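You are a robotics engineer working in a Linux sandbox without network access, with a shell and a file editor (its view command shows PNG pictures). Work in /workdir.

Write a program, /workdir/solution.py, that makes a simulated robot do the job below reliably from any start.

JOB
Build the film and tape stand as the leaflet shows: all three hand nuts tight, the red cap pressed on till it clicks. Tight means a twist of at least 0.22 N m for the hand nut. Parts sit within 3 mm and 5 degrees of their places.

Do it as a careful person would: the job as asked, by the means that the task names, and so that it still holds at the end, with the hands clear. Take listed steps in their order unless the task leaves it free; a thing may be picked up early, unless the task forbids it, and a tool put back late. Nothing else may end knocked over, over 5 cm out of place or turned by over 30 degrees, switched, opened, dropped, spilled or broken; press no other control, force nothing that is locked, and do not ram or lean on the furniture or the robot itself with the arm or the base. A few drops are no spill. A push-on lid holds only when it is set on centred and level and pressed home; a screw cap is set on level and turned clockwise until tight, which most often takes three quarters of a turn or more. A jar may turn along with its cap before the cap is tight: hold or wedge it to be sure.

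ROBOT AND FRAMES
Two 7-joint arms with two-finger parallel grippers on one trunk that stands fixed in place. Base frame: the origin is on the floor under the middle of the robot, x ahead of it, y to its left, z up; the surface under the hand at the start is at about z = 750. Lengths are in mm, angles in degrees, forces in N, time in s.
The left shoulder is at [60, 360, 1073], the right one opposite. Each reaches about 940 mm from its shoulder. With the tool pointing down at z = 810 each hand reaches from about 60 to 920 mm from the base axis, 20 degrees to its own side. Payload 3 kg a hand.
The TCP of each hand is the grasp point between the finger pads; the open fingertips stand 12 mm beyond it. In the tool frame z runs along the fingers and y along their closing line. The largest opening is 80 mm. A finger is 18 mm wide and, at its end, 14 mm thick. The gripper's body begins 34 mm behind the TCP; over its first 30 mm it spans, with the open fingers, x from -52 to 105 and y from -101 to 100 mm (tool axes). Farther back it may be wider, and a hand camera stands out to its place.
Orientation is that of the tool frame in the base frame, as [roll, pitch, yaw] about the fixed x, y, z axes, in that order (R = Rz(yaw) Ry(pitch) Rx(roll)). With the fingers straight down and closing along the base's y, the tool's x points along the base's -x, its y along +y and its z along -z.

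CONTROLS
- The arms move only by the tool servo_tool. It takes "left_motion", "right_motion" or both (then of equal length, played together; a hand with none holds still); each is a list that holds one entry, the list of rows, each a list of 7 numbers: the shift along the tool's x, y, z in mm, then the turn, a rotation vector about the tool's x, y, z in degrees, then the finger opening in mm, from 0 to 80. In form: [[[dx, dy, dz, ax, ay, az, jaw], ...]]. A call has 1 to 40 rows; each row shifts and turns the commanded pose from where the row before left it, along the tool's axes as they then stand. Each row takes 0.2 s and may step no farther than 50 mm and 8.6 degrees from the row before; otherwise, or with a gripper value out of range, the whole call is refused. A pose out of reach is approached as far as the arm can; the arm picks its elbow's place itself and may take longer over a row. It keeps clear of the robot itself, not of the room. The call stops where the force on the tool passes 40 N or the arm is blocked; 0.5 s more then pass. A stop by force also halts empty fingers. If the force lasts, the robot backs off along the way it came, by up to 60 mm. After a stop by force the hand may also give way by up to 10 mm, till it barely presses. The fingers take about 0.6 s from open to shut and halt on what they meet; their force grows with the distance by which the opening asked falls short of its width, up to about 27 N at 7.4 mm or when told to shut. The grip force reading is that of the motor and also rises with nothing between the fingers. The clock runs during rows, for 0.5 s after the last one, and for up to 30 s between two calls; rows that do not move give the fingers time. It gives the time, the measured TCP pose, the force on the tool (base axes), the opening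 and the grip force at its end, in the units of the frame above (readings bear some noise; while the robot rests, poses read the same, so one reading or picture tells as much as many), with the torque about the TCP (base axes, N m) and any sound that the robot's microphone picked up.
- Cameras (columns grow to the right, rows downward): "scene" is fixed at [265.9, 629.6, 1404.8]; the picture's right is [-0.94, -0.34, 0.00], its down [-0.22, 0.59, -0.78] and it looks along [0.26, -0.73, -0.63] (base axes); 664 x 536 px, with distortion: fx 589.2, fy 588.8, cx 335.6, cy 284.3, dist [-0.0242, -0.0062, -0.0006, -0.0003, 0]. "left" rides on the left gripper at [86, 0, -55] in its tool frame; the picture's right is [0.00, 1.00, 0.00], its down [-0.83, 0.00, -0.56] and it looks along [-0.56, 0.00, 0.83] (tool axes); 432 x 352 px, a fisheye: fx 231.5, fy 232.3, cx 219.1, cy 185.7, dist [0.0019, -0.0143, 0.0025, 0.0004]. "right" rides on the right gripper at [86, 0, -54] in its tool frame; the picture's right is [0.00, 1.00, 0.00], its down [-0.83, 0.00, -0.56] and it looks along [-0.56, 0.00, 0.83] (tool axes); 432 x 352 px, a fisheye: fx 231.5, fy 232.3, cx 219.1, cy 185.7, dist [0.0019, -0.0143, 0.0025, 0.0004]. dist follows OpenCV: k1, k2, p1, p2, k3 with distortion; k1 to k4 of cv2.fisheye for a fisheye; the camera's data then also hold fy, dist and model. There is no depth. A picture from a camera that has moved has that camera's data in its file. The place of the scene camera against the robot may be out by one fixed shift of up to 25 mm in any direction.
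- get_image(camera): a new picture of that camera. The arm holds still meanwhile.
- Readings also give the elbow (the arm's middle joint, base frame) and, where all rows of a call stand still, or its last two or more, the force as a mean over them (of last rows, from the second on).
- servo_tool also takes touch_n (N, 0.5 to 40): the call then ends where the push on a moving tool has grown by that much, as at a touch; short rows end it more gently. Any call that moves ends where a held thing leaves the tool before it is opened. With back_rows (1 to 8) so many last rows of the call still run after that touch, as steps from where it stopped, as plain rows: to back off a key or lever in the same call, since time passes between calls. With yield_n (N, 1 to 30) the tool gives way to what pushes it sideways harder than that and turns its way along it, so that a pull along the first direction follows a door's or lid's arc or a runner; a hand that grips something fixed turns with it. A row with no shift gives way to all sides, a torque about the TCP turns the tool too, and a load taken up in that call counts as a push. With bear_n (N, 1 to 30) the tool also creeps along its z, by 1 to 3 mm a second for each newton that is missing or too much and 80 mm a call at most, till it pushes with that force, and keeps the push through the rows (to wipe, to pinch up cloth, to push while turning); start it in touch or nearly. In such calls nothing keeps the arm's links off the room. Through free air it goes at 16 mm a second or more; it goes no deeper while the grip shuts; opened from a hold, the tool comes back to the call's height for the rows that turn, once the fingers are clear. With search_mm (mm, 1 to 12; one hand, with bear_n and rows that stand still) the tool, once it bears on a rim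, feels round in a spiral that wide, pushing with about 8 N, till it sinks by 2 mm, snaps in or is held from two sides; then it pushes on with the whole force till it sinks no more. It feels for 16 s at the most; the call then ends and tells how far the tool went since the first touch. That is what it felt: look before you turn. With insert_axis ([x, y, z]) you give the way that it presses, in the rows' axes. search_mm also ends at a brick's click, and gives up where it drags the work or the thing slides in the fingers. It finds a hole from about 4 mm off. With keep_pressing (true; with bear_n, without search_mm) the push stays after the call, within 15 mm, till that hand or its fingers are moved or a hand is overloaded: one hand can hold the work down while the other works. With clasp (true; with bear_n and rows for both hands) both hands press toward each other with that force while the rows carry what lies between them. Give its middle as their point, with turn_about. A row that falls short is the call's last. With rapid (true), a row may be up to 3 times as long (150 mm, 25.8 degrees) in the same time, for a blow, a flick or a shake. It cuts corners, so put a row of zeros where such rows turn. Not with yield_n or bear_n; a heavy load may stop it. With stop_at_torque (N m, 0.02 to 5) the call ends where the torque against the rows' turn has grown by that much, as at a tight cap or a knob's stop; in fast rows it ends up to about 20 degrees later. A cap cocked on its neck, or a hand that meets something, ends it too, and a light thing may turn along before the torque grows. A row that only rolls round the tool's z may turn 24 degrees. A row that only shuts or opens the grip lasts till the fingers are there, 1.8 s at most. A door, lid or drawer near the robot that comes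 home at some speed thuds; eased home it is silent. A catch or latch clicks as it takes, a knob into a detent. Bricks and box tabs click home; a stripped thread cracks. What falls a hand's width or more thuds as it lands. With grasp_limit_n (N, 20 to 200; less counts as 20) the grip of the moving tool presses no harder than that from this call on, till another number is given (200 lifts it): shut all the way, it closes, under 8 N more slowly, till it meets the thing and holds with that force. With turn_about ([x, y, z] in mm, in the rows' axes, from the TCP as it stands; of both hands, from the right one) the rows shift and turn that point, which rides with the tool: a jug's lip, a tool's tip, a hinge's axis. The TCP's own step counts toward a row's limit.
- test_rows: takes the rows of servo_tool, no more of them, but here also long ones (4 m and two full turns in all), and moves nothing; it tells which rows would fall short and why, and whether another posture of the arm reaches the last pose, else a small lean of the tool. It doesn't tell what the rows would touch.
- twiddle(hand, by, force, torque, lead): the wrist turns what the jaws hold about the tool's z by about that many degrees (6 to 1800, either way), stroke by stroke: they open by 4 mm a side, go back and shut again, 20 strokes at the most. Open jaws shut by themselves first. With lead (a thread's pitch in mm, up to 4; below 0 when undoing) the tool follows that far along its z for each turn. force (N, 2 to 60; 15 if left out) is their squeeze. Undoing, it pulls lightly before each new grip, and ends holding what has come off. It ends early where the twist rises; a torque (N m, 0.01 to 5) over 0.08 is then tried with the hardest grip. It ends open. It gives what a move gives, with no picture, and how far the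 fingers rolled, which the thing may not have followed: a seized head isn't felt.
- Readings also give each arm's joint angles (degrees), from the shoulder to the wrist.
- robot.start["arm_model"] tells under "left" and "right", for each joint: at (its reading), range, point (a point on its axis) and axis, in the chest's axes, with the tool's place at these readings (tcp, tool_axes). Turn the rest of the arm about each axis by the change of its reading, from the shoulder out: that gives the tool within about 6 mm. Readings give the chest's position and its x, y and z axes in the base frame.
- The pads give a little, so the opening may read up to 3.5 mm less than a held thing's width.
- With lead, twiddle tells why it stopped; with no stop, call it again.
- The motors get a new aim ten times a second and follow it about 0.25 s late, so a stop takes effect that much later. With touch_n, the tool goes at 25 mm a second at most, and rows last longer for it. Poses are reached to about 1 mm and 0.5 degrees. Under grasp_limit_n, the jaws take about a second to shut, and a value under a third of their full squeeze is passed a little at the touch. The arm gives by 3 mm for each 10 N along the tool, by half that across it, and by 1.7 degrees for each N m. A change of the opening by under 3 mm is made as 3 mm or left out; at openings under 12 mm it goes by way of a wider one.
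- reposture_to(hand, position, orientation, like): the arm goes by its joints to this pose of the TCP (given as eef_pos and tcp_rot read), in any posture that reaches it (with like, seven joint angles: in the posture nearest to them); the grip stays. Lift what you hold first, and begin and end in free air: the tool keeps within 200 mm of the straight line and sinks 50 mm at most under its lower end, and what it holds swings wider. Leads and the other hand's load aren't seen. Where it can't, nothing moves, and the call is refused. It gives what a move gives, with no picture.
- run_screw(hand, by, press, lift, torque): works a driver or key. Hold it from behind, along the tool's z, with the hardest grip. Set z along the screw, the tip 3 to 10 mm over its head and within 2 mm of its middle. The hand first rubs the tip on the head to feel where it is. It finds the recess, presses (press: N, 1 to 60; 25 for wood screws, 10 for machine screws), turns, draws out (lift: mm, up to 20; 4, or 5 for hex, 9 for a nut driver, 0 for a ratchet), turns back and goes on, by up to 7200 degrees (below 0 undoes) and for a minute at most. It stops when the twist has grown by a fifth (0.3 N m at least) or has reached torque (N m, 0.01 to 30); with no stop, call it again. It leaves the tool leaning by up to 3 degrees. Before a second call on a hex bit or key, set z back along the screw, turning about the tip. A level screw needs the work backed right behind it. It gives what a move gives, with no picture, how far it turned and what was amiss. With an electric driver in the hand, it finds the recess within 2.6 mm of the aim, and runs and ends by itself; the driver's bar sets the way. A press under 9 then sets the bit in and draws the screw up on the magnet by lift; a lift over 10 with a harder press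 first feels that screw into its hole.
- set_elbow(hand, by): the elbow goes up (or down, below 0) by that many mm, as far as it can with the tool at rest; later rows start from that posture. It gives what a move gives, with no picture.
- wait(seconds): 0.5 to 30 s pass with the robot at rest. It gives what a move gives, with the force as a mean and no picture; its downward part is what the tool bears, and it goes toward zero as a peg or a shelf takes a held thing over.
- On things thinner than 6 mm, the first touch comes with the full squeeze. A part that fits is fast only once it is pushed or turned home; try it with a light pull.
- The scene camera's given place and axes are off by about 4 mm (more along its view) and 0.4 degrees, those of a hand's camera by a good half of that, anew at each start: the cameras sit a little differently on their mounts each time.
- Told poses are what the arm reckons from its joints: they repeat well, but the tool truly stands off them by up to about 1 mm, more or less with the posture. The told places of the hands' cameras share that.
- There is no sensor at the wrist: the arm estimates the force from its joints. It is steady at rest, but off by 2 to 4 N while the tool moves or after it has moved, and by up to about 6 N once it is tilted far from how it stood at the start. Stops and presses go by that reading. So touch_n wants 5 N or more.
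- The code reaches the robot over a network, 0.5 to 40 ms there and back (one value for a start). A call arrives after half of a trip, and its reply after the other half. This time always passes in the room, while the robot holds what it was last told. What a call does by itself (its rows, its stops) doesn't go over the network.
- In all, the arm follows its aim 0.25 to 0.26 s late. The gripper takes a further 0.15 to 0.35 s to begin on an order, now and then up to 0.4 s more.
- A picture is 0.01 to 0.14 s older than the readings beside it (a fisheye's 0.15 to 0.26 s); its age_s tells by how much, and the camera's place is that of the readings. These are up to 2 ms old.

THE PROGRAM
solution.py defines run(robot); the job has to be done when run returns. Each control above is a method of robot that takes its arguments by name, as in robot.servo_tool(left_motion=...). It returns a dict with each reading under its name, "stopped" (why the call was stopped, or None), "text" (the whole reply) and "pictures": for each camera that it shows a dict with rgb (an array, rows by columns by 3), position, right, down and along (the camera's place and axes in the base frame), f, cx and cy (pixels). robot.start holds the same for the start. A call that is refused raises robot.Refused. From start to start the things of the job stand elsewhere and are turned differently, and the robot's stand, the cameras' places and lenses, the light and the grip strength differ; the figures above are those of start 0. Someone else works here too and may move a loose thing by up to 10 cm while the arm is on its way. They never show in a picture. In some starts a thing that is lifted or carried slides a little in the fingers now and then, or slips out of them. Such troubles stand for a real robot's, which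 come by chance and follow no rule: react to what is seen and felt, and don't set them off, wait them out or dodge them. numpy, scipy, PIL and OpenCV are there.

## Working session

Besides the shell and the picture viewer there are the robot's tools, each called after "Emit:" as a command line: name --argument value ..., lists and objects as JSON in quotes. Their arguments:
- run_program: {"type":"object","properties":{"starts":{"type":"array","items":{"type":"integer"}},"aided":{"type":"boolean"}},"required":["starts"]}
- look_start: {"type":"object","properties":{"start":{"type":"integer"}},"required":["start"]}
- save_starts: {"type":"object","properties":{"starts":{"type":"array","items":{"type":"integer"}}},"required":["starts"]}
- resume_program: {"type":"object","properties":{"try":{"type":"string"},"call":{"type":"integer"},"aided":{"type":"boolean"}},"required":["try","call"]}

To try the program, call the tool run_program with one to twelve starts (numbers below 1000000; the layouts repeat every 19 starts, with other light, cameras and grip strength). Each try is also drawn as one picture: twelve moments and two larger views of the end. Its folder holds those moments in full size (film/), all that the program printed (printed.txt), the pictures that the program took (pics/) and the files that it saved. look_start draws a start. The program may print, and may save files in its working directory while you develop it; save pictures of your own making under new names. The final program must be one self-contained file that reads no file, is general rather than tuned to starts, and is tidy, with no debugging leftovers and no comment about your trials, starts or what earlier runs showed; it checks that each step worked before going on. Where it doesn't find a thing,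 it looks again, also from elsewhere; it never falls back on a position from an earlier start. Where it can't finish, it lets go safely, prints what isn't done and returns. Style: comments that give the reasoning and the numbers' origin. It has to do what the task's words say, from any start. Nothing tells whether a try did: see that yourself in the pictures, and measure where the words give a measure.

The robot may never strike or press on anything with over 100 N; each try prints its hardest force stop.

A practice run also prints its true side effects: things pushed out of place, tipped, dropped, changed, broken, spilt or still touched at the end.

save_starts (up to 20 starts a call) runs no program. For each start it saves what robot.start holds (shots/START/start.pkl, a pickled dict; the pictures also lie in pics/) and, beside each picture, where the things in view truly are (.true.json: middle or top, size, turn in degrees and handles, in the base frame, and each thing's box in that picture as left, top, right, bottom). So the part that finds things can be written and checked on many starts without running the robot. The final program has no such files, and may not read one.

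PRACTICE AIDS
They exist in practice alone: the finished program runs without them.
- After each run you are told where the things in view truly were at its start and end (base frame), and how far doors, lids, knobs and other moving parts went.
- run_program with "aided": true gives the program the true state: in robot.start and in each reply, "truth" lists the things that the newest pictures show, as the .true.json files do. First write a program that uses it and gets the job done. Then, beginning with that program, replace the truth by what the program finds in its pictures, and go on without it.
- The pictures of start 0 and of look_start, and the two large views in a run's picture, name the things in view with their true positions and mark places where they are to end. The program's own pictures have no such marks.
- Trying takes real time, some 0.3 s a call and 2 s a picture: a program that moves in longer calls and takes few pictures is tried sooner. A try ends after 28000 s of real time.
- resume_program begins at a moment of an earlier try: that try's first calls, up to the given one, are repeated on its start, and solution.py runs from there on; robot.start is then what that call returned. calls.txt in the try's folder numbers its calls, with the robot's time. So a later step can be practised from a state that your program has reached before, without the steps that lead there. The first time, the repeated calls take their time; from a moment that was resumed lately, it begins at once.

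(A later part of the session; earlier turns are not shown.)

```bash
cd /workdir && sed -n 330,620p src/h_job.py
```

```text
            raise Trouble(f'the {part.kind.name} did not come up')
        return hand

    # ----- setting a part down -----

    def plain(self, spot, radius):
        """Whether the table is bare wood round this spot, with no edge or step."""
        ring = np.array([spot + r * heading(a) for r in np.linspace(0, radius, 5) for a in range(0, 360, 20)])
        for view in self.overview:
            pixels = view.project(ring)
            if view.shows(pixels).all() and view.read(view.colour('wood'), pixels).min() > 0.5:
                return True
        return False

    def choose_rest(self, hand, away):
        """The pose that stands the held part on the free table before the base; away keeps it far from the posts.

        The hand cannot always lean far enough for a fallen part.  Let go within 0.7 of its tipping
        angle, it settles by itself; else it is laid on its side.  With no room, it goes back.
        """
        kind, obstacles = hand.load.kind, self.obstacles()
        tilts = [0]
        if angle_between(hand.load.axis, -UP) > 20:
            tilts = [*np.arange(0, 0.7 * np.degrees(np.arctan2(kind.tiers[0][0], kind.height / 2)), 6), 90, 102, 114]
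        options = []
        for gap, y in itertools.product((45, 85, 125), range(-280, 281, 40)):
            spot = on_base(self.base, [-PLATE[0] - gap - kind.radius, y, TABLE_Z - PLATE_Z])
            room = (np.linalg.norm(obstacles[:, :2] - spot[:2], axis=1)).min() - kind.radius
            if room > 35 and self.plain(spot, kind.radius + 8):
                cost = (-0.2 * gap - 0.1 * y * hand.sign if away else 0.03 * abs(y)) + 0.3 * max(0, 90 - room)
                for yaw, tilt in itertools.product(hand.yaws(spot, 21), tilts):
                    pose = holding_upright(hand.load, spot, yaw, tilt)
                    # Laid crosswise, it leaves room for a hand at its ends.  The lean's limit keeps the elbow high.
                    lengthwise = abs(pose.to_world(hand.load).axis[0]) if tilt >= 90 else 0
                    if np.linalg.norm(pose.lean) < 58:
                        options.append((cost + 3 * tilt + 60 * lengthwise, pose))
        choice = best_pose(hand, options, opening(kind), obstacles)
        return choice.pose if choice else self.source

    def set_down(self, hand, away=False):
        """Puts the held part on the table, planning anew if it turns in the fingers on the way."""
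        for _ in range(3):
            planned, rest = hand.load, self.choose_rest(hand, away)
            self.travel(hand, rest.raised(25))
            hand.measure_load()
            if angle_between(planned.axis, hand.load.axis) < 3:
                break
        rest = rest.raised(rest.to_world(planned).bottom - rest.to_world(hand.load).bottom)
        hand.move(rest.raised(9), step=10)
        hand.move(rest.raised(-3), step=1.5, touch_n=TOUCH - 2)
        part = hand.held
        self.loose.append(part)
        hand.let_go(hover_over(hand.aim, part.kind).pos[2], opening(part.kind))
        if part.tilt > 4:
            self.inspect(part)

    def fetch(self, step):
        """Returns a hand that holds a part for this step nearly upright and can reach its post."""
        kind = step[0]
        for _ in range(4):
            parts = [p for p in self.loose if p.kind is kind]
            if not parts:
                raise Trouble(f'no {kind.name} is in sight')
            costs = [getattr(self.choose_hand(p, step), 'cost', 1e3) for p in parts]
            hand = self.pick(parts[int(np.argmin(costs))], step)
            if angle_between(hand.load.axis, -UP) < 6 and self.choose_place(hand, hand.load, step):
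                return hand
            self.set_down(hand)
        raise Trouble(f'no good grip on the {kind.name}')

    # ----- putting a part on its post -----

    def foot_height(self, hand):
        return hand.held.foot[2] - self.base[2]

    def off_post(self, hand, post):
        return np.linalg.norm((hand.held.foot - post_point(self.base, post, 0))[:2])

    def centre_pad(self, hand):
        """Brings the pad's bore right over the post's tip.  Tells if it did.

        The grip pinches the soft bore, so the pad goes on only as it is let go, and tips off if it
        is a millimetre out.  Centred, it takes the bevelled tip in and lies 0.8 lower than beside it.
        """
        over = hand.aim

        def touch(aside):
            hand.move(hand.aim.at_height(over.pos[2]), over.at(over.pos + aside * over.axes[:, 1]), rest=1)
            hand.move(hand.aim.raised(-11), step=1, touch_n=TOUCH - 2)
            return hand.pose.pos[2]

        left, right = touch(3.5), touch(-3.5)
        level = abs(left - right) < 0.45        # otherwise the bore lies toward the lower side
        dip = (np.mean([left, right]) if level else max(left, right)) - 0.6
        for _ in range(3):
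            if touch(0 if level else 1.5 * np.sign(right - left)) > dip:
                hand.move(rest=3, bear_n=TOUCH, search_mm=3)
            if hand.pose.pos[2] <= dip:
                hand.measure_load()     # pushed far beside its bore, it sinks too, by swinging in the fingers
                return hand.held.tilt < 6
        return False

    def lower(self, hand, step):
        """Lowers the held part along its post as far as it goes, or as the palm allows.  Tells if it got there.

        It can catch on the post's tip and on ledges in its bore; there it is felt free.
        """
        kind, post, height = step
        # A nut meets its thread 7 over its place, and the cap its catch 2 over it.
        seat = height + {NUT: 7, CAP: 2}.get(kind, 0)

        def short(margin):      # where the palm stops it, a part slides on by itself
            return min(self.foot_height(hand) - seat + margin, hand.pose.pos[2] - self.base[2] - POSTS[post][3] + PALM)

        for _ in range(6):
            hand.move(hand.aim.raised(-short(3)), step=3, touch_n=TOUCH)
            if short(0) > 3:    # it may just have slid in the fingers, and feeling round would then drag the base
                self.follow_base(hand, hand.measure_load())
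            if short(0) <= 3:
                return True
            caught = hand.pose.pos[2]
            if self.off_post(hand, post) < 5:
                hand.move(rest=3, bear_n=TOUCH, search_mm=4)
            if self.off_post(hand, post) > 9 or hand.pose.pos[2] > caught - 1.5:    # beside the post, or stuck
                break
            if short(0) <= 3:
                return True
        return False

    def put_on(self, hand, step):
        """Threads the held part on its post."""
        kind, post, _ = step
        top, tried = POSTS[post][3], []
        for _ in range(4):
            choice = self.choose_place(hand, hand.load, step, tried)
            if choice is None or angle_between(hand.load.axis, -UP) > 8:
                break
            self.travel(hand, holding_upright(hand.load, post_point(self.base, post, top + 16), choice.pose.yaw))
            if not self.follow_base(hand, hand.measure_load()):
                self.refind_base(hand)
                continue
            hand.move(holding_upright(hand.load, post_point(self.base, post, top + 5), choice.pose.yaw), step=8, rest=1)
            if self.centre_pad(hand) if kind is PAD else self.lower(hand, step):
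                return
            hand.move(hand.aim.raised(self.base[2] + top + 16 - hand.held.bottom), step=10)
            tried.append(choice.pose.yaw)
        raise Trouble(f'the {kind.name} does not go on its post')

    def regrip(self, step, rise):
        """Works down a part that hangs on its post this far over its place.

        Where the post is in the palm's way, the part is taken off with a pitched grip and put on anew.
        """
        kind, post, height = step
        part = on_post(self.base, kind, post, height + rise)
        load = grip_pose(part, 0, 0, 1).to_tool(part)
        choices = [self.choose_place(hand, load, (kind, post, height + rise)) for hand in self.hands]
        choice = min(filter(None, choices), key=lambda c: c.cost + 3 * (c.hand is not self.active), default=None)
        if choice is None or height + rise + kind.grip < POSTS[post][3] - PALM:
            self.loose = [p for p in self.loose if not overlap(p, part)] + [part]
            hand = self.pick(part, None)
            self.set_down(hand)
            return self.put_on(self.fetch(step), step)
        self.travel(choice.hand, choice.pose.at_height(self.base[2] + POSTS[post][3] + 40), jaw=opening(kind))
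        self.grasp(choice.hand, part, choice.pose)
        self.lower(choice.hand, step)

    def leave_post(self, hand, step):
        """Lets go and rises clear of part and post."""
        kind, post, _ = step
        top = max(hand.pose.pos[2] + kind.height - kind.grip, self.base[2] + POSTS[post][3])
        hand.let_go(top + 40, release(kind))

    def press_cap(self, hand, step):
        """Presses the cap ever harder with the shut fingertips until it clicks: 5 to about 25 N by the job's text.

        In the grip it would slide up at about 22 N.
        """
        kind, post, height = step
        over = hand.aim.at(post_point(self.base, post, height + kind.height + 22))
        hand.move(jaw=0)
        hand.move(over, step=10, rest=1)
        hand.move(over.raised(-12), step=2, touch_n=TOUCH)
        for force in (13, 20, 26, 30):
            if not hand.clicked:
                hand.move(rest=6, bear_n=force)
        hand.move(over.raised(25), step=10)
        return hand.clicked

    def tighten(self, hand):
        """Runs the nut down its 1.25 mm thread, about six turns, to a twist well over the 0.22 N m asked."""
        for _ in range(5):
            stopped = hand.twiddle(by=1800, force=20, lead=1.25, torque=0.3)['stopped']
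            if stopped:
                return 'twist' in stopped
        return False

    def height_on_post(self, step):
        """Looks at the post from up to three sides; returns how far over its place the part sits, or None."""
        kind, post, height = step
        hand, top = self.active, POSTS[post][3]
        over = post_point(self.base, post, max(top, height + kind.height) + 40)
        for yaw in (hand.aim.yaw, *hand.bearing(over) + hand.sign * np.array([40, -60])):
            view = self.look_from(hand, over - 60 * heading(yaw), yaw)
            self.follow_base(hand, view)
            parts = [judge([view], on_post(self.base, kind, post, z)) for z in np.arange(height, top + 3, 2.0)]
            best = judge([view], fit_part([view], max(parts, key=lambda p: p.evidence), (0.4, 0.4, 4, 0.5, 0.5)))
            rise = best.foot[2] - self.base[2] - height
            # A part rates 0.8 to 1.2 and a bare post up to 0.4, or 0.6 where the leaflet's print lies behind its tip.
            if best.rating > (0.6 if rise < 3 else 0.75):
                return rise
        return None

    # ----- the steps -----

    def free_hand(self, step):
        """After trouble: lets a held part go where it is safe, on its post or on the table."""
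        hand, (kind, post, _) = self.active, step
        hand.move(rest=3)
        if hand.load and hand.width > EMPTY:
            threaded = self.off_post(hand, post) < 4 and self.foot_height(hand) < POSTS[post][3] - 4
            if not (threaded and hand.load.kind is kind):
                self.set_down(hand)
                return
        hand.let_go(max(hand.pose.pos[2], self.base[2] + 200), release(kind))

    def work(self, step, rise):
        """Puts the step's part on, or works it down if it hangs by this rise.  Tells if it was made fast."""
        kind = step[0]
        if rise is None:
            self.put_on(self.fetch(step), step)
        else:
            self.regrip(step, rise)
        tight = kind is not NUT or self.tighten(self.active)
        self.leave_post(self.active, step)
        return self.press_cap(self.active, step) if kind is CAP else tight

    def mount(self, step):
        """One step of the leaflet.  A look at the post decides whether it is done, or where to take it up again."""
        kind = step[0]
        rise, troubled, fast = None, False, kind not in (NUT, CAP)
        for hand in self.hands:
            hand.clicked = False
        for attempt in range(7):
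            try:
                if troubled:
                    self.free_hand(step)
                    troubled = False
                if attempt:
                    rise = self.height_on_post(step)
                if fast and rise is not None and rise < 3:      # the job's 3 mm; parts that are home read up to 1.6
                    return
                if rise is None and (attempt or self.missing(kind)):
                    self.survey()
                    if attempt and self.missing(kind):      # its twin must not go on top of it
                        raise Trouble(f'a {kind.name} is lost')
                fast = self.work(step, rise)
            except Trouble as trouble:
                print(trouble)
                troubled = True
        raise Trouble(f'the {kind.name} is not home on its post')

    def build(self):
        self.begin()
        for step in STEPS[len(self.done):]:
            self.mount(step)
            self.done.append(step)
        self.park(self.active)

    def give_up(self):
        """Sets down what is still held, on the free table or else right below, and rises."""
        hand = self.active
        if hand is not None and hand.load:
            try:
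                self.free_hand(STEPS[len(self.done)])
            except Trouble:
                hand.move(hand.aim.raised(TABLE_Z - hand.held.foot[2]), step=4, touch_n=TOUCH)
                hand.let_go(PLATE_Z + 200, opening(hand.load.kind))


def run(robot):
    job = Job(robot)
    try:
        job.build()
    except (Trouble, robot.Refused) as trouble:
        job.give_up()
        print(f'stopped, as {trouble}; not done:')
        for kind, post, _ in STEPS[len(job.done):]:
            print(f'  the {kind.name} on the {post} post')
```

```bash
cd /workdir && cat src/e_parts.py src/e_stray.py
```

```text
# ---------------------------------------------------------------------------------------------
# Finding and measuring parts
# ---------------------------------------------------------------------------------------------

@dataclass(eq=False)
class Part:
    kind: Kind
    middle: np.ndarray
    axis: np.ndarray = field(default_factory=UP.copy)
    rating: float = 0.0
    evidence: float = 0.0

    @property
    def frame(self):
        return turn(swing(UP, self.axis))

    @property
    def foot(self):
        return self.middle - self.axis * self.kind.height / 2

    @property
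    def tilt(self):
        return angle_between(self.axis, UP)

    @property
    def bottom(self):
        """The height of its lowest point."""
        return self.foot[2] + min(z * self.axis[2] - radius * np.hypot(*self.axis[:2])
                                  for radius, *heights in self.kind.tiers for z in heights)


def part_outline(view, kind, middle, frame):
    """Visible points and tangents in the part's own axes, about 2.5 pixels apart."""
    eye = (view.eye - middle) @ frame + UP * kind.height / 2
    points, tangents = round_outline(kind.tiers, kind.rings, eye, 2.5 * np.linalg.norm(eye) / view.focal[0])
    return points - UP * kind.height / 2, tangents


def fit_part(views, part, spread, reaches=(3, 2, 1.5), frame=None):
    """The part's pose refined; spread is the prior on its shift along and tilt about the frame's axes."""
    frame = part.frame if frame is None else frame

    def pose(p):
        return part.middle + frame @ p[:3], frame @ turn([p[3], p[4], 0])

    def to_pixels(view, p, points):
        middle, axes = pose(p)
        return view.project(middle + points @ axes.T)

    p, _ = fit_outline(views, lambda view, p: part_outline(view, part.kind, *pose(p)), to_pixels,
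                       np.zeros(5), spread, reaches)
    middle, axes = pose(p)
    return Part(part.kind, middle, axes[:, 2])


def match(view, part, shifts=((0, 0),)):
    """How well the part, moved by each of these pixel shifts, explains the picture.

    The rating adds the mean strength of the edges along the outline (about 0.7 on a real part)
    and half the step of its colour across the silhouette (about 0.4).  The evidence sums the same
    over all points, less what chance gives, so that the shape that explains the most wins.
    Also returns the share of the outline that is in view.
    """
    kind, frame = part.kind, part.frame
    points, tangents = part_outline(view, kind, part.middle, frame)
    pixels = view.project(part.middle + points @ frame.T)
    normals = edge_normals(pixels, view.project(part.middle + (points + 0.2 * tangents) @ frame.T))
    eye = (view.eye - part.foot) @ frame
    inward = sum(side * ray_hits(kind.tiers, eye, eye + view.rays(pixels + 1.5 * side * normals) @ frame)
                 for side in (1, -1))
    moved = pixels + np.asarray(shifts, float)[:, None]
    shown = view.shows(moved)
    rim = inward != 0
    step, colour = 2.0 * (inward[:, None] * normals)[rim], view.colour(kind.colour)
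    edges = (view.edge_strength(moved, normals) * shown).sum(1)
    rise = ((view.read(colour, moved[:, rim] + step) - view.read(colour, moved[:, rim] - step)) * shown[:, rim]).sum(1)
    count, rim_count = shown.sum(1), shown[:, rim].sum(1)
    rating = edges / np.maximum(count, 0.3 * len(rim)) + 0.5 * rise / np.maximum(rim_count, 0.3 * rim.sum() + 1)
    return rating, edges - 0.4 * count + 0.5 * (rise - 0.3 * rim_count), shown.mean(1)


def judge(views, part):
    """Sets the part's rating (that of its best view) and evidence (summed), and returns it."""
    scores = np.array([match(view, part) for view in views]).reshape(-1, 3)
    part.rating = max(scores[:, 0] * ramp(scores[:, 2], -0.5, 0.5), default=0.0)
    part.evidence = np.maximum(scores[:, 1], -5).sum()      # in one view it may be hidden
    return part


def slide(view, part, reach):
    """The part moved level, by up to about reach mm, to where it matches the picture best."""
    while True:
        pixel = view.project(part.middle)
        span = reach * view.focal[0] / np.linalg.norm(part.middle - view.eye)
        step = max(1.0, span / 8)
        line = np.arange(-np.ceil(span / step), np.ceil(span / step) + 1) * step
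        shifts = np.array(list(itertools.product(line, line)))
        best = shifts[np.argmax(match(view, part, shifts)[1])]
        part = Part(part.kind, view.on_level(pixel + best, part.middle[2]), part.axis)
        if step < 1.5:
            return part
        reach /= 3


def standing(kind, place):
    """A part upright at this place, its foot midway between the table and the board."""
    return Part(kind, np.array([place[0], place[1], TABLE_Z + BOARD / 2 + kind.height / 2]))


def guesses(view, kind):
    """Rough places for parts of this kind, from patches of their colour."""
    # The clear roll has nearly the wood's colour; it is found by its dark inside.
    colour = view.colour('black' if kind.colour == 'tan' else kind.colour)
    patches = cv2.morphologyEx(((colour > 0.5) & (view.free > 0)).astype(np.uint8), cv2.MORPH_OPEN,
                               np.ones((2, 2), np.uint8))
    count, _, stats, centres = cv2.connectedComponentsWithStats(patches)
    for area, centre in zip(stats[1:count, cv2.CC_STAT_AREA], centres[1:count]):
        part = standing(kind, view.on_level(centre, TABLE_Z + BOARD / 2 + kind.height / 2))
        if kind.radius + kind.height / 2 < np.linalg.norm(part.middle - view.eye) < 520:
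            rim = view.project(part.middle + part_outline(view, kind, part.middle, np.eye(3))[0])
            expected = cv2.contourArea(cv2.convexHull(rim.astype(np.float32)))
            if (0.05 if kind.height > 40 else 0.2) * expected < area < 3.5 * expected:
                yield part


def nearest_views(views, part):
    return sorted((v for v in views if match(v, part)[2][0] > 0.3), key=lambda v: np.linalg.norm(v.eye - part.middle))[:4]


def settle(views, part):
    """The best pose near this one for a part that stands on the table, the board or the board's edge."""
    views, starts = nearest_views(views, part), [part]
    if part.kind is FILM:       # its ends lie too far apart for one fit to find a lean of 10 degrees
        top = part.middle + part.axis * part.kind.height / 2
        for axis in (turn(10 * heading(a)) @ UP for a in range(0, 360, 60)):
            starts.append(Part(part.kind, top - axis * part.kind.height / 2 - 2 * UP, axis))
    fits = [fit_part(views, p, (6, 6, 3, *[1.5 if part.kind.small else 10] * 2), (5, 3, 2, 1.5, 1.5)) for p in starts]
    return max((judge(views, p) for p in fits), key=lambda p: p.evidence)


def overlap(a, b):
    return np.linalg.norm((a.middle - b.middle)[:2]) < 0.6 * (a.kind.radius + b.kind.radius)


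def find_parts(views, wanted, allowed):
    """Up to wanted[kind] standing parts of each kind, at places that allowed(part, view) admits.

    All kinds compete for each place, so that a disc is not taken for a hub or a roll's shadow for a nut.
    """
    rough = []
    for view, kind in itertools.product(views, wanted):
        for guess in guesses(view, kind):
            if allowed(guess, view):
                part = slide(view, guess, 0.6 * kind.radius + 0.2 * kind.height + 4)
                part = judge([view], fit_part([view], part, (5, 5, 2, 3, 3), (3, 2)))
                if part.rating > 0.65:
                    rough.append(part)
    distinct = []
    for part in sorted(rough, key=lambda p: -p.rating):
        if not any(p.kind is part.kind and np.linalg.norm(p.middle - part.middle) < 9 for p in distinct):
            distinct.append(part)
    found = []
    for part in sorted((settle(views, p) for p in distinct), key=lambda p: -p.evidence):
        room = sum(p.kind is part.kind for p in found) < wanted[part.kind]
        if room and part.rating > 0.75 and part.evidence > 0 and not any(overlap(part, p) for p in found):
            found.append(part)
    return found


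# ---------------------------------------------------------------------------------------------
# The leaflet, as an obstacle
# ---------------------------------------------------------------------------------------------

def sheet_axes(sheet):
    """The middle of the leaflet's lower edge, and unit vectors along that edge, up its slope and back.

    sheet is (x, y, yaw, lean).
    """
    frame = turn([0, 0, sheet[2]]) @ turn([0, sheet[3], 0])
    return np.array([sheet[0], sheet[1], TABLE_Z + 1]), frame[:, 1], frame[:, 2], frame[:, 0]


def sheet_points(sheet):
    """Points about 14 mm apart all over the leaflet."""
    origin, across, up, _ = sheet_axes(sheet)
    grid = np.array(list(itertools.product(np.linspace(-0.5, 0.5, 31), np.linspace(0, 1, 23)))) * SHEET
    return origin + grid[:, :1] * across + grid[:, 1:] * up


def find_leaflet(views, base):
    """The pose of the white sheet behind the base, or None."""
    half = SHEET[0] / 2
    edge = [(across, 0, 1, 0) for across in np.arange(5 - half, half, 10)]
    edge += [(side * half, up, 0, side) for side in (1, -1) for up in np.arange(10, SHEET[1], 7)]
    edge = np.array(edge)           # across, up, and the tangent's two parts
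    inward = np.c_[-edge[:, 3], edge[:, 2]]

    def to_pixels(view, sheet, points):
        origin, across, up, _ = sheet_axes(sheet)
        return view.project(origin + points[:, :1] * across + points[:, 1:2] * up)

    def whiteness(sheet):
        total = 0.0
        for view in views:
            inside, outside = (to_pixels(view, sheet, edge[:, :2] + k * inward) for k in (5, -5))
            white = view.colour('white')
            total += ((view.read(white, inside) - view.read(white, outside)) * view.shows(inside) * view.shows(outside)).sum()
        return total

    # Search back from the base, then sideways, then the lean, twice over.
    sheet = np.array([*on_base(base, [230, 0, 0])[:2], base[3], 30.0])
    for axis, steps in 2 * ((0, np.arange(-100, 151, 4)), (1, np.arange(-200, 201, 4)), (3, np.arange(-12, 13, 3))):
        sheet = max((sheet + step * np.eye(4)[axis] for step in steps), key=whiteness)
    sheet, _ = fit_outline(views, lambda view, p: (edge[:, :2], edge[:, 2:]), to_pixels, sheet, (8, 8, 5, 5), (5, 3, 2))
    return sheet if whiteness(sheet) > 25 else None


def behind_leaflet(sheet, eye, point):
    """Whether the sheet lies on the line of sight to this point: its drawings look like parts."""
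    origin, across, up, back = sheet_axes(sheet)
    spot = eye + (point - eye) * ((origin - eye) @ back) / ((point - eye) @ back + 1e-9) - origin
    return (point - origin) @ back > -5 and abs(spot @ across) < SHEET[0] / 2 and spot @ up > -5


# ---------------------------------------------------------------------------------------------
# Finding a part that has fallen: it may lie anywhere and any way up
# ---------------------------------------------------------------------------------------------

def stain(view, kind, known, sheet):
    """Per pixel: above 0 on the kind's colour, below 0 off it, and 0 on the hand and on known things."""
    unknown = view.free.copy()
    shapes = [surface(part)[:, :3] for part in known] + ([] if sheet is None else [sheet_points(sheet)])
    for points in shapes:
        pixels = view.project(points[(points - view.eye) @ view.frame[2] > 0])
        if len(pixels):
            hull = cv2.convexHull(pixels.round().astype(np.int32))
            cv2.fillConvexPoly(unknown, hull, 0)
            cv2.polylines(unknown, [hull], True, 0, 4)
    return (view.colour(kind.colour) - 0.4) * unknown


def stray_spots(views, kind, known, base, sheet):
    """The five spots over the table at which the views agree best on an unexplained patch of the colour."""
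    cell = 5.0
    xs = np.arange(230, base[0] + BACK_WALL - 100, cell)        # no hand works nearer to its trunk or to a wall
    ys = base[1] + np.arange(RIGHT_WALL + 100, -RIGHT_WALL, cell)
    grid = np.stack(np.meshgrid(xs, ys, TABLE_Z + np.array([6, 14, 24, 36, 50, 70, 95]), indexing='ij'), -1)
    votes, voters = np.zeros((2, *grid.shape[:3]), np.float32)
    for view in views:
        near = np.linalg.norm(grid - view.eye, axis=-1) < 520
        vote = view.read(stain(view, kind, known, sheet), view.project(grid[near]))
        votes[near] += vote
        voters[near] += vote != 0
    # Less the mean of its surroundings, a wide patch such as the floor or a cloth counts for nothing.
    share, size = np.maximum(votes / (voters + 1), 0), min(kind.radius, kind.height) / cell
    merit = cv2.GaussianBlur(share, (0, 0), max(0.5 * size, 0.8)) - cv2.GaussianBlur(share, (0, 0), 2 * size + 4)
    spots = []
    while len(spots) < 5 and merit.max() > 0.08:
        spots.append(grid.reshape(-1, 3)[merit.argmax()])
        merit[np.linalg.norm(grid[..., :2] - spots[-1][:2], axis=-1) < kind.radius + kind.height / 2 + 15] = 0
    return spots


def any_way_up(views, kind, spot, known, sheet):
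    """The part near this spot that fits the views best, tried in every attitude, about 22 degrees apart.

    Each trial climbs to where its silhouette covers the most of the colour; its edges then decide.
    """
    size, sights = kind.size, []
    for view in views:
        line = np.linspace(-1, 1, 36) * (1.7 * size + 10) * view.focal[0] / np.linalg.norm(spot - view.eye)
        pixels = view.project(spot) + np.array(list(itertools.product(line, line)))
        sights.append((view.eye, view.rays(pixels), view.read(stain(view, kind, known, sheet), pixels)))

    def cover(part):
        frame, foot = part.frame, part.foot
        return sum(gain[ray_hits(kind.tiers, (eye - foot) @ frame, (eye - foot + rays) @ frame)].sum()
                   for eye, rays, gain in sights)

    def climb(part):
        best = cover(part)
        for step in size * np.array([0.3, 0.3, 0.15, 0.15, 0.07, 0.04]):
            for move in np.vstack([np.eye(5), -np.eye(5)]) * step:
                axis = turn(part.frame @ [move[3], move[4], 0] * 30 / size) @ part.axis
                trial = Part(kind, part.middle + move[:3], axis)
                value = cover(trial)
                if value > best and trial.bottom > TABLE_Z - 2:
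                    part, best = trial, value
        return part

    fits = []
    for tilt in np.arange(0, 91 if kind.reversible else 181, 22.5):
        for bearing in np.linspace(0, 360, max(1, round(16 * np.sin(np.radians(tilt)))), endpoint=False):
            start = Part(kind, spot, turn(tilt * heading(bearing)) @ UP)
            start.middle = spot + UP * max(0, TABLE_Z - start.bottom)
            fits.append(judge(views, fit_part(views, climb(start), (4, 4, 4, 12, 12), (5, 3, 2, 1.5))))
    # Parts mostly come to rest on an end or on their side, and never inside the table.
    best = max(fits, key=lambda p: p.evidence * (1 - 0.008 * min(abs((p.tilt + 45) % 90 - 45), 30))
               * ramp(p.bottom, TABLE_Z - 8, TABLE_Z - 2))
    best.axis = -best.axis if kind.reversible and best.tilt > 90 else best.axis
    if kind.small and not 20 < best.tilt < 160:
        level = Part(kind, best.middle, UP * np.sign(best.axis[2]))
        best = judge(views, fit_part(views, level, (3, 3, 3, 0.01, 0.01)))
    return best
```

```bash
cd /workdir && cat src/c_view.py src/d_base.py; cat dev/debug_tail.py dev/build.py
```

```text
# ---------------------------------------------------------------------------------------------
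# Pictures
# ---------------------------------------------------------------------------------------------

def box_corners(low, high):
    return np.array(list(itertools.product(*zip(low, high))), float)


def finger_boxes(jaw):
    """Both fingers as (low, high) boxes in tool axes: tip, knuckle and root of each."""
    boxes = []
    for inner, outer, back, front in ((0, 14, -5, 12), (0, 21, -16, -5), (0, 27, -34, -16)):
        for side in (1, -1):
            ys = sorted((side * (jaw / 2 + inner), side * (jaw / 2 + outer)))
            boxes.append(((-9, ys[0], back), (9, ys[1], front)))
    return boxes


def ramp(value, zero, one):
    return np.clip((value - zero) / (one - zero), 0, 1)


def colourless(a, b):
    return ramp(b, -0.08, -0.2) * ramp(a, -0.34, -0.25) * ramp(a, 0.05, -0.04)


# a = log(red / green) and b = log(green / blue), both less the wood's, and the log brightness.
# Each ramp spans the gap that was measured between that colour and its neighbours.
COLOURS = {
    'wood': lambda a, b, light: ramp(np.hypot(a + 0.02, b), 0.16, 0.09),
    'blue': lambda a, b, light: ramp(a + b, -0.62, -0.8) * ramp(b, -0.38, -0.48),
    'grey': lambda a, b, light: colourless(a, b) * ramp(light, -1.1, -0.7),
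    'white': lambda a, b, light: colourless(a, b) * ramp(light, -0.5, -0.05),
    'black': lambda a, b, light: ramp(light + np.clip(b, -0.3, 0), -0.35, -0.75) * ramp(abs(a), 0.32, 0.22)
    * ramp(b, 0.3, 0.15),
    'red': lambda a, b, light: ramp(a, 0.15, 0.45) * ramp(b - 0.27 * a, 0.04, -0.04) * ramp(b, -0.42, -0.32),
    'orange': lambda a, b, light: ramp(a - 0.3 * b, 0.12, 0.28) * ramp(b - 0.27 * a, -0.08, 0.02),
    'yellow': lambda a, b, light: ramp(b, 0.15, 0.45) * ramp(a - 0.3 * b, 0.15, 0.05),
    'green': lambda a, b, light: ramp(a, -0.15, -0.38) * ramp(b, -0.22, -0.12),
    'tan': lambda a, b, light: ramp(b, 0.02, 0.1) * ramp(abs(a), 0.25, 0.15) * ramp(b, 0.45, 0.35),
}


class View:
    """A hand camera's picture, with the tool's pose at that moment."""

    def __init__(self, picture, tcp, axes, jaw, mount, wood):
        self.picture, self.tcp, self.axes = picture, np.array(tcp), np.array(axes)
        self.told_axes = np.array([picture[k] for k in ('right', 'down', 'along')], float)
        self.focal = np.array([picture['f'], picture['fy']], float)
        self.centre = np.array([picture['cx'], picture['cy']], float)
        self.set_mount(mount)
        self.rgb = cv2.GaussianBlur(picture['rgb'].astype(np.float32), (0, 0), 0.6)
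        self.free = self._free_pixels(jaw)
        # Log ratios of the channels keep a colour the same in light and in shadow.
        red, green, blue = cv2.split(np.log(cv2.GaussianBlur(self.rgb, (0, 0), 0.6) + 6))
        light = (red + green + blue) / 3
        self.tint = np.dstack([red - green, green - blue, light - np.median(light[self.free > 0])])
        self.set_wood(wood)

    def set_wood(self, wood):
        """Sets the wood's tint, against which all colours are judged."""
        self.wood, self._maps = wood, {}

    def set_mount(self, mount):
        """Corrects the told camera pose by a shift and a turn in the camera's own axes."""
        self.eye = np.asarray(self.picture['position'], float) + mount[:3] @ self.told_axes
        self.frame = turn(mount[3:]) @ self.told_axes

    def squeezed(self, scale):
        """The same picture, for a model that the jaws have squeezed to this share of its width."""
        view = copy.copy(self)
        view.frame = self.frame @ self.axes @ np.diag([1, scale, 1]) @ self.axes.T
        return view

    def _bend(self, angle):
        k, a2 = self.picture['dist'], angle * angle
        return 1 + a2 * (k[0] + a2 * (k[1] + a2 * (k[2] + a2 * k[3])))

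    def project(self, points):
        c = (np.asarray(points, float) - self.eye) @ self.frame.T
        off_axis = np.maximum(np.hypot(c[..., 0], c[..., 1]), 1e-9)
        angle = np.minimum(np.arctan2(off_axis, c[..., 2]), 1.6)    # the lens model ends there
        return c[..., :2] * (angle * self._bend(angle) / off_axis)[..., None] * self.focal + self.centre

    def rays(self, pixels):
        flat = (np.asarray(pixels, float) - self.centre) / self.focal
        bent = angle = np.maximum(np.linalg.norm(flat, axis=-1), 1e-9)
        for _ in range(5):
            angle = bent / self._bend(angle)
        sideways = flat * (np.sin(angle) / bent)[..., None]
        return np.concatenate([sideways, np.cos(angle)[..., None]], -1) @ np.linalg.inv(self.frame).T

    def on_level(self, pixels, z):
        """Where the pixels' rays meet the level z (very far off for rays that do not sink)."""
        rays = self.rays(pixels)
        return self.eye + rays * ((z - self.eye[2]) / np.minimum(rays[..., 2], -1e-3))[..., None]

    def _free_pixels(self, jaw):
        """1 where the picture shows the room, 0 on the hand and outside the lens's circle."""
        free = np.zeros(self.rgb.shape[:2], np.uint8)
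        cv2.circle(free, tuple(self.centre.round().astype(int)), int(self.focal[0]), 1, -1)
        hand = np.zeros_like(free)
        palm = [((-22, y, -60), (22, y + 17, -34)) for y in range(-102, 102, 17)]
        for low, high in finger_boxes(jaw) + palm:
            corners = self.project(self.tcp + box_corners(low, high) @ self.axes.T)
            cv2.fillConvexPoly(hand, cv2.convexHull(corners.round().astype(np.int32)), 1)
        free[cv2.dilate(hand, np.ones((7, 7), np.uint8)) > 0] = 0
        free[[0, 1, -2, -1], :] = free[:, [0, 1, -2, -1]] = 0
        return free

    @staticmethod
    def read(image, pixels):
        """Bilinear samples of an image at an array of pixels; 0 outside."""
        pixels = np.asarray(pixels, np.float32)
        flat = np.clip(pixels.reshape(-1, 2), -9, 9999)
        grid = np.resize(flat, (len(flat) // 1024 + 1, 1024, 2)) if len(flat) else np.zeros((1, 1, 2), np.float32)
        values = cv2.remap(image, grid, None, cv2.INTER_LINEAR).reshape(-1, *image.shape[2:])
        return values[:len(flat)].reshape(pixels.shape[:-1] + image.shape[2:])

    def shows(self, pixels):
        return self.read(self.free, pixels) > 0

    def colour(self, name):
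        """How far each pixel is of this colour, from 0 to 1."""
        if name not in self._maps:
            self._maps[name] = COLOURS[name](*cv2.split(self.tint - np.float32(self.wood))).astype(np.float32)
        return self._maps[name]

    def edge_strength(self, pixels, normals):
        """A blurred measure, from 0 to 1, of the edges that run across these normals."""
        if 'edges' not in self._maps:
            level = 8 * (self.rgb.mean(-1, keepdims=True) + 40)
            du, dv = (cv2.Sobel(self.rgb, -1, *order) / level for order in ((1, 0), (0, 1)))
            products = np.dstack([(du * du).sum(-1), (du * dv).sum(-1), (dv * dv).sum(-1)])
            self._maps['edges'] = cv2.GaussianBlur(products, (0, 0), 0.8)
        uu, uv, vv = np.moveaxis(self.read(self._maps['edges'], pixels), -1, 0)
        u, v = normals[:, 0], normals[:, 1]
        across = uu * u * u + 2 * uv * u * v + vv * v * v
        strength = np.sqrt(np.maximum(2 * across - uu - vv, 0))
        return strength / (strength + 0.06)

    def contrast(self, pixels, normals, offsets):
        """Relative change of colour across each pixel's normal, at these offsets along it."""
        along = normals[:, ::-1] * [1, -1]
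        lines = pixels[:, None] + offsets[None, :, None] * normals[:, None]

        def band(shift):        # three taps along the edge calm the grain
            return sum(self.read(self.rgb, lines + (shift * normals + t * along)[:, None]) for t in (-1, 0, 1)) / 3
        before, after = band(-0.6), band(0.6)
        level = self.read(self.rgb, pixels).mean(-1)[:, None] + 40
        return np.linalg.norm(after - before, axis=-1) / level

    def find_edges(self, pixels, normals, reach):
        """The offset of the best edge within reach of each pixel, and a weight from 0 to 1."""
        offsets = np.arange(-reach - 0.5, reach + 0.51, 0.5)
        strength = self.contrast(pixels, normals, offsets)
        mid = strength[:, 1:-1]
        peak = (mid >= strength[:, :-2]) & (mid > strength[:, 2:])
        merit = peak * np.sqrt(mid) * np.exp(-0.5 * (offsets[1:-1] / (0.8 * reach)) ** 2)
        rows, best = np.arange(len(pixels)), merit.argmax(1) + 1
        a, b, c = (strength[rows, best + k] for k in (-1, 0, 1))
        offset = offsets[best] + 0.25 * (a - c) / np.minimum(a - 2 * b + c, -1e-6)
        found = merit.max(1) > 0
        # Wood grain and noise give a contrast of up to about 0.04.
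        return np.where(found, offset, 0), found * np.clip((b - 0.03) / 0.08, 0, 1)


def edge_normals(pixels, ahead):
    along = unit(ahead - pixels)
    return along[:, ::-1] * [1, -1]


def fit_outline(views, outline, to_pixels, start, spread, reaches):
    """Moves a model until its outline lies on the pictures' edges.

    outline(view, p) gives visible points and tangents in the model's own axes, and
    to_pixels(view, p, points) their pixels.  The parameters p are held to start by a prior of
    this spread; each round looks for edges within the next reach.  Returns p and, for each view,
    the share of the outline that has an edge within a pixel, and the number of its points.
    """
    start, spread = np.array(start, float), np.array(spread, float)
    p, support = start.copy(), []
    for reach in reaches:
        slopes, gaps, weights, support = [], [], [], []
        for view in views:
            points, tangents = outline(view, p)
            pixels = to_pixels(view, p, points)
            shown = view.shows(pixels)
            points, tangents, pixels = points[shown], tangents[shown], pixels[shown]
            if len(points) < 8:
                support.append((0.0, 0))
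                continue
            normals = edge_normals(pixels, to_pixels(view, p, points + 0.2 * tangents))
            gap, weight = view.find_edges(pixels, normals, reach)
            slopes.append(np.stack([((to_pixels(view, p + step, points) - pixels) * normals).sum(1) / 0.05
                                    for step in 0.05 * np.eye(len(p))], 1))
            gaps.append(gap)
            weights.append(weight * min(1, 60 / len(points)))   # errors along an edge go together
            support.append((np.mean(weight * (np.abs(gap) < 1.0)), len(points)))
        if not slopes:
            break
        slope, gap, weight = np.vstack(slopes), np.concatenate(gaps), np.concatenate(weights)
        step = np.zeros(len(p))
        for scale in (1.0, 0.5, 0.3, 0.3):      # reweighting drops shadows and other things' edges
            w = weight / (1 + ((gap - slope @ step) / max(scale * reach, 0.5)) ** 2) ** 2
            step = np.linalg.solve(slope.T @ (slope * w[:, None]) + np.diag(spread ** -2.0),
                                   slope.T @ (w * gap) + (start - p) / spread ** 2)
        p = p + step
    return p, support


def ray_hits(tiers, eye, targets, shrink=0.0, stop_short=False):
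    """Which rays from eye through targets (the part's own axes) meet the stacked cylinders."""
    d = targets - eye
    d[:, 2] += 1e-9
    a, b = (d[:, :2] ** 2).sum(1) + 1e-12, d[:, :2] @ eye[:2]
    hit = np.zeros(len(targets), bool)
    for radius, low, high in tiers:
        root = b * b - a * (eye[:2] @ eye[:2] - (radius - shrink) ** 2)
        half = np.sqrt(np.maximum(root, 0))
        ends = np.sort([(low + shrink - eye[2]) / d[:, 2], (high - shrink - eye[2]) / d[:, 2]], 0)
        enter = np.maximum(np.maximum((-b - half) / a, ends[0]), 0)
        leave = np.minimum((-b + half) / a, ends[1])
        hit |= (root > 0) & (enter < (np.minimum(leave, 1) if stop_short else leave))
    return hit


def round_outline(tiers, rings, eye, spacing):
    """Visible points and tangents of the rims and flanks of stacked cylinders, seen from eye."""
    points, tangents = [], []
    # A thin tier on top of another stands for a chamfer, which has no lower rim of its own.
    circles = [(r, high) for r, _, high in tiers] + [(r, low) for r, low, high in tiers if low == 0 or high - low > 3]
    circles += rings
    for radius, z in circles:
        a = np.linspace(0, 2 * np.pi, int(np.clip(2 * np.pi * radius / spacing, 8, 90)), endpoint=False)
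        points.append(np.c_[radius * np.cos(a), radius * np.sin(a), np.full(len(a), z)])
        tangents.append(np.c_[-np.sin(a), np.cos(a), 0 * a])
    for radius, low, high in tiers:
        if np.hypot(*eye[:2]) > radius:
            n = int(np.clip((high - low) / spacing, 0, 30))
            zs = low + (np.arange(n) + 0.5) * (high - low) / max(n, 1)
            for side in (1, -1):
                a = np.arctan2(eye[1], eye[0]) + side * np.arccos(radius / np.hypot(*eye[:2]))
                points.append(np.c_[np.full(n, radius * np.cos(a)), np.full(n, radius * np.sin(a)), zs])
                tangents.append(np.tile(UP, (n, 1)))
    points, tangents = np.vstack(points), np.vstack(tangents)
    seen = ~ray_hits(tiers, eye, points, shrink=0.15, stop_short=True)
    return points[seen], tangents[seen]


# ---------------------------------------------------------------------------------------------
# The base, and the hand cameras' calibration on it
# ---------------------------------------------------------------------------------------------

PLATE_Z = TABLE_Z + BOARD + PLATE[2]
# The job's text: a hand camera sits about 2 mm (more along its view) and 0.25 degrees off.
MOUNT_SPREAD = (2.0, 2.0, 3.0, 0.3, 0.3, 0.3)


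def on_base(base, points):
    """Points given in the plate's axes, in the robot's frame; base is (x, y, z, yaw)."""
    return base[:3] + np.asarray(points, float) @ turn([0, 0, base[3]]).T


def in_base(base, points):
    return (points - base[:3]) @ turn([0, 0, base[3]])


def rough_base(views):
    """The pose of the plate's rectangle that best covers the blue seen from above, or None."""
    cell = 3.0
    size = tuple(int(round(2 * half / cell)) | 1 for half in PLATE[1::-1])
    xs, ys = np.meshgrid(np.arange(150, 950, cell), np.arange(-600, 600, cell), indexing='ij')
    blue, wood = np.zeros(xs.shape, np.float32), np.zeros(xs.shape, np.float32)
    for view in views:
        pixels = view.project(np.dstack([xs, ys, np.full(xs.shape, PLATE_Z)]))
        blue = np.maximum(blue, view.read(view.colour('blue'), pixels) * view.shows(pixels))
        wood = np.maximum(wood, view.read(view.colour('wood'), pixels) * view.shows(pixels))
    plan = blue - 0.5 * wood * (1 - blue)
    best, pose = 0.3, None          # a full stand hides up to about half of the plate
    for yaw in np.arange(-44, 45, 2.0):
        warp = cv2.getRotationMatrix2D((xs.shape[1] / 2, xs.shape[0] / 2), -yaw, 1)
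        cover = cv2.blur(cv2.warpAffine(plan, warp, xs.shape[::-1]), size)
        _, value, _, at = cv2.minMaxLoc(cover)
        if value > best:
            column, row = cv2.invertAffineTransform(warp) @ [*at, 1]
            best, pose = value, np.array([xs[0, 0] + cell * row, ys[0, 0] + cell * column, PLATE_Z, yaw])
    return pose


def post_point(base, post, height):
    return on_base(base, [*POSTS[post][:2], height])


def stand_outline(eye, base, steps):
    """Visible edges of the plate (bevelled by about 1 mm), the posts and these steps' parts, in its axes."""
    eye = in_base(base, eye)
    points, tangents = [], []
    for across, side in itertools.product((0, 1), (1, -1)):
        along = np.eye(3)[1 - across]
        line = np.arange(3 - PLATE[1 - across], PLATE[1 - across] - 3, 5.0)[:, None] * along
        line[:, across] = side * PLATE[across]
        for z in (-1.0, 2 - PLATE[2]) if side * eye[across] > PLATE[across] else (-1.0,):
            points.append(line + z * UP)
            tangents.append(np.tile(along, (len(line), 1)))
    bodies = [(((radius, 0, height),), (), np.array([x, y, 0.0])) for x, y, radius, height in POSTS.values()]
    bodies += [(kind.tiers, kind.rings, np.array([*POSTS[post][:2], height])) for kind, post, height in steps]
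    for tiers, rings, foot in bodies:
        rim, tangent = round_outline(tiers, rings, eye - foot, 5.0)
        points.append(rim + foot)
        tangents.append(tangent)
    points, tangents = np.vstack(points), np.vstack(tangents)
    seen = ~np.any([ray_hits(tiers, eye - foot, points - foot, 0.2, True) for tiers, _, foot in bodies], axis=0)
    return points[seen], tangents[seen]


def calibrate(views, base):
    """Fits the base's pose and the camera's mount together to one hand's views of the bare base.

    The views differ in yaw and pitch, which tells the camera's shift from the base's.
    """
    def outline(view, p):
        view.set_mount(p[4:])
        return stand_outline(view.eye, p, ())

    def to_pixels(view, p, points):
        view.set_mount(p[4:])
        return view.project(on_base(p, points))

    p, support = fit_outline(views, outline, to_pixels, [*base, *np.zeros(6)],
                             (15, 15, 0.7, 5, *MOUNT_SPREAD), (9, 6, 4, 3, 2, 2, 1.5, 1.5))
    for view in views:
        view.set_mount(p[4:])
    return p[:4], p[4:], np.mean([share for share, _ in support])


def hidden(parts, eye, points):
    """Which points lie behind one of these parts, seen from eye."""
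    behind = np.zeros(len(points), bool)
    for part in parts:
        frame = part.frame
        behind |= ray_hits(part.kind.tiers, (eye - part.foot) @ frame, (points - part.foot) @ frame,
                           shrink=-2.0, stop_short=True)
    return behind


def track_base(view, base, steps, screens):
    """The pose, up to 15 mm off base, of the stand as built so far, or None; screens are parts that hide some of it."""
    def outline(view, p):
        points, tangents = stand_outline(view.eye, p, steps)
        seen = ~hidden(screens, view.eye, on_base(p, points))
        return points[seen], tangents[seen]

    def to_pixels(view, p, points):
        return view.project(on_base(p, points))

    points, tangents = outline(view, base)
    normals = edge_normals(to_pixels(view, base, points), to_pixels(view, base, points + 0.2 * tangents))
    shifts = np.array([(x, y, 0) for x, y in itertools.product(np.arange(-15, 15.1, 1.5), repeat=2)])
    pixels = view.project(on_base(base, points) + shifts[:, None])
    merit = ((view.edge_strength(pixels, normals) - 0.2) * view.shows(pixels)).sum(1)
    start = [*(base[:2] + shifts[merit.argmax(), :2]), PLATE_Z, base[3]]
    base, ((share, count),) = fit_outline([view], outline, to_pixels, start, (2, 2, 0.7, 0.7), (4, 2.5, 1.5, 1.5))
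    return base if share > 0.5 and count > 60 else None     # a true fit has edges along 0.65 to 0.9 of it


def wood_tint(views, base):
    """The board's colour just behind the plate: the reference against a camera's colour cast."""
    strip = on_base(base, [(x, y, -PLATE[2]) for x in range(75, 111, 7) for y in range(-170, 171, 5)])
    seen = [view.read(view.tint, view.project(strip))[view.shows(view.project(strip))] for view in views]
    return np.median(np.vstack(seen), 0) * [1, 1, 0]




# ======== DEV ONLY ========
import pickle as _pk, time as _tm, traceback as _tb, os as _os
np.set_printoptions(precision=1, suppress=True, linewidth=220)
_J=[0];_LOG=[];_S=[0];_T=[0,0];_N=[0]
_pr=print
def print(*a,**k):
    with open('log.txt','a') as f: _pr(*a,file=f)
    if a and (isinstance(a[0],Exception) or str(a[0]).startswith(('END','stopped','!'))): _pr(f'[{len(_J[0].done)}]',*a)
def _f(p): return f'{p.kind.name} m={p.middle} ax={np.round(p.axis*57.3,1)[:2]} r={p.rating:.2f}'
_mv=Hand.move
def _move(self,*g,**o):
    r=_mv(self,*g,**o);_T[0]=r['time_s']
    q=r[self.side+'_joint angles']
    if abs(q[4])>60 or 'out of reach' in r['text']: print('    JOINTS',q,[l[:170] for l in r['text'].split('\n') if 'reach' in l])
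    if o.get('touch_n') or o.get('bear_n') or r['stopped'] or r.get('heard') or not g:
        print(f"    {self.side[0]} t={r['time_s']:.0f} c{_N[0]} {'touch' if o.get('touch_n') else 'search' if o.get('search_mm') else 'bear' if o.get('bear_n') else 'move' if g else 'jaw'} {self.pose.pos} y{self.pose.yaw:.0f} F{np.array(r[self.side+'_force'])} w{self.width} g{r[self.side+'_gripper_force']}",(r['stopped'] or '')[-60:],r.get('heard') or '')
    return r
Hand.move=_move
_tw=Hand.twiddle
def _twid(self,**o):
    r=_tw(self,**o);print(f"    twiddle t={r['time_s']:.0f} c{_N[0]}",self.pose.pos,r.get('fingers rolled'),r.get('strokes'),r[self.side+'_wrist_torque'],r['stopped'],r.get('heard') or '');return r
Hand.twiddle=_twid
_lk=Hand.look
def _look(self):
    v=_lk(self);v.n=len(_LOG)
    _LOG.append(dict(side=self.side,pic=v.picture,pos=v.tcp,R=v.axes,jaw=self.width,mount=self.mount,wood=self.wood,base=_J[0].base,done=len(_J[0].done),call=_N[0],
        load=self.load and (self.load.kind.name,self.load.middle.copy(),self.load.axis.copy()),truth=getattr(self.robot,'last_truth',None)))
    return v
Hand.look=_look
_ini=Job.__init__
def _init(s,r): _ini(s,r);_J[0]=s
Job.__init__=_init
def _wrap(name,show,Job=Job):
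    f=getattr(Job,name)
    def g(self,*a,**k):
        r=f(self,*a,**k);show(self,r,*a);return r
    setattr(Job,name,g)
_wrap('begin',lambda j,r:print('BEGIN',j.base,[h.mount for h in j.hands],j.sheet,len(j.loose),'c',_N[0]))
_wrap('survey',lambda j,r:print('SURVEY',len(j.loose),'of',sum(j.wanted().values()),[k.name for k in KINDS if j.missing(k)],'\n   ',[(p.kind.name,*p.middle.round().astype(int).tolist()) for p in j.loose]))
_wrap('approach',lambda j,r,p,s:print(f'  grip v{len(_LOG)-1} {r[0].side} {_f(p)} tcp={r[1].pos} yaw={r[1].yaw:.0f} lean={r[1].lean[:2]} spare={r[0].spare_reach(r[1]):.0f}'))
_wrap('measure_load',lambda h,v:print(f'  load v{v.n} foot={h.load.foot} ax={np.round(h.load.axis*57.3,1)[:2]} r={judge([v],h.held).rating:.2f}'),Hand)
_wrap('follow_base',lambda j,r,h,v:print(f'  base v{v.n}',j.base.round(1),'' if r else 'LOST'))
_wrap('height_on_post',lambda j,r,s:print('RISE',r and round(r,1)))
_wrap('set_down',lambda j,r,h:print('SETDOWN',_f(j.loose[-1])))
_mt=Job.mount
def _mount(self,step,*a):
    print(f'STEP {len(self.done)} {step[0].name} {step[1]} t={_T[0]:.0f} c{_N[0]} cpu={_tm.process_time():.0f} resume@{_S[0]}');_save(self);return _mt(self,step,*a)
Job.mount=_mount
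def _save(j):
    if not _os.path.exists('overview.pkl'): _pk.dump([(v.picture,v.tcp,v.axes,80,np.zeros(6),v.wood) for v in j.overview],open('overview.pkl','wb'))
    _pk.dump(dict(base=j.base,h=[(h.mount,h.wood,j.base,h.jaw) for h in j.hands],act=j.hands.index(j.active),sheet=j.sheet,n=len(j.done),
        loose=[(p.kind.name,p.middle,p.axis) for p in j.loose]),open(f'state{_S[0]}.pkl','wb'))
def _restore(j,run,call):
    d=_pk.load(open(f'/workdir/runs/{run}/state{call}.pkl','rb'));K={k.name:k for k in KINDS};_N[0]=_S[0]=call
    for h,v in zip(j.hands,d['h']): h.mount,h.wood,j.base,h.jaw=v
    j.active=j.hands[d['act']];j.sheet=d['sheet'];j.done=list(STEPS[:d['n']]);j.loose=[Part(K[n],m,a) for n,m,a in d['loose']]
    j.overview=[View(*v) for v in _pk.load(open(f'/workdir/runs/{run}/overview.pkl','rb'))]
class _Rob:
    def __init__(s,r): s._r=r
    def __getattr__(s,n):
        a=getattr(s._r,n)
        if n in('servo_tool','get_image','twiddle','test_rows','wait','reposture_to','set_elbow'):
            def f(**k):
                _N[0]+=1;r=a(**k)
                if n!='get_image': _S[0]=_N[0]
                if n=='reposture_to': print('  reposture',r['stopped'])
                if n=='servo_tool' and r['stopped'] and 'touch_n' not in k and 'bear_n' not in k or n=='servo_tool' and '40 N' in r['text']: print('! STOP c',_N[0],r['stopped'][:150])
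                if n=='get_image': s.last_truth=r.get('truth')
                return r
            return f
        return a
_run=run
def run(robot):
    try: _run(_Rob(robot))
    except Exception: _tb.print_exc(file=__import__('sys').stdout)
    finally: _pk.dump(_LOG,open('views.pkl','wb'));print('END t',_T[0],'calls',_N[0],'pics',len(_LOG),'cpu',round(_tm.process_time()))
_aw=any_way_up
def any_way_up(views,kind,spot,*a):
    p=_aw(views,kind,spot,*a);print(f'  anyway v{[v.n for v in views]} {spot} -> {_f(p)} t{p.tilt:.0f} e{p.evidence:.0f}');return p
_wrap('choose_rest',lambda j,r,h,a:print(f'  rest {r.pos} y{r.yaw:.0f} lean{r.lean[:2]} tilt {r.to_world(h.load).tilt:.0f}'))
import glob,sys
src=''.join(open(f).read() for f in sorted(glob.glob('/workdir/src/*.py')))
if 'final' not in sys.argv: src+=open('/workdir/dev/debug_tail.py').read()
for extra in sys.argv[1:]:
    if extra.endswith('.py'): src+=open(extra).read()
    if '@' in extra:
        run,call=extra.split('@');src+=f'\nJob.begin=lambda j:_restore(j,"{run}",{call})\n'
    if extra.startswith('n='): src+=f'\nSTEPS=STEPS[:{extra[2:]}]\n'
open('/workdir/solution.py','w').write(src);compile(src,'s','exec');print(src.count('\n'),'lines')
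```

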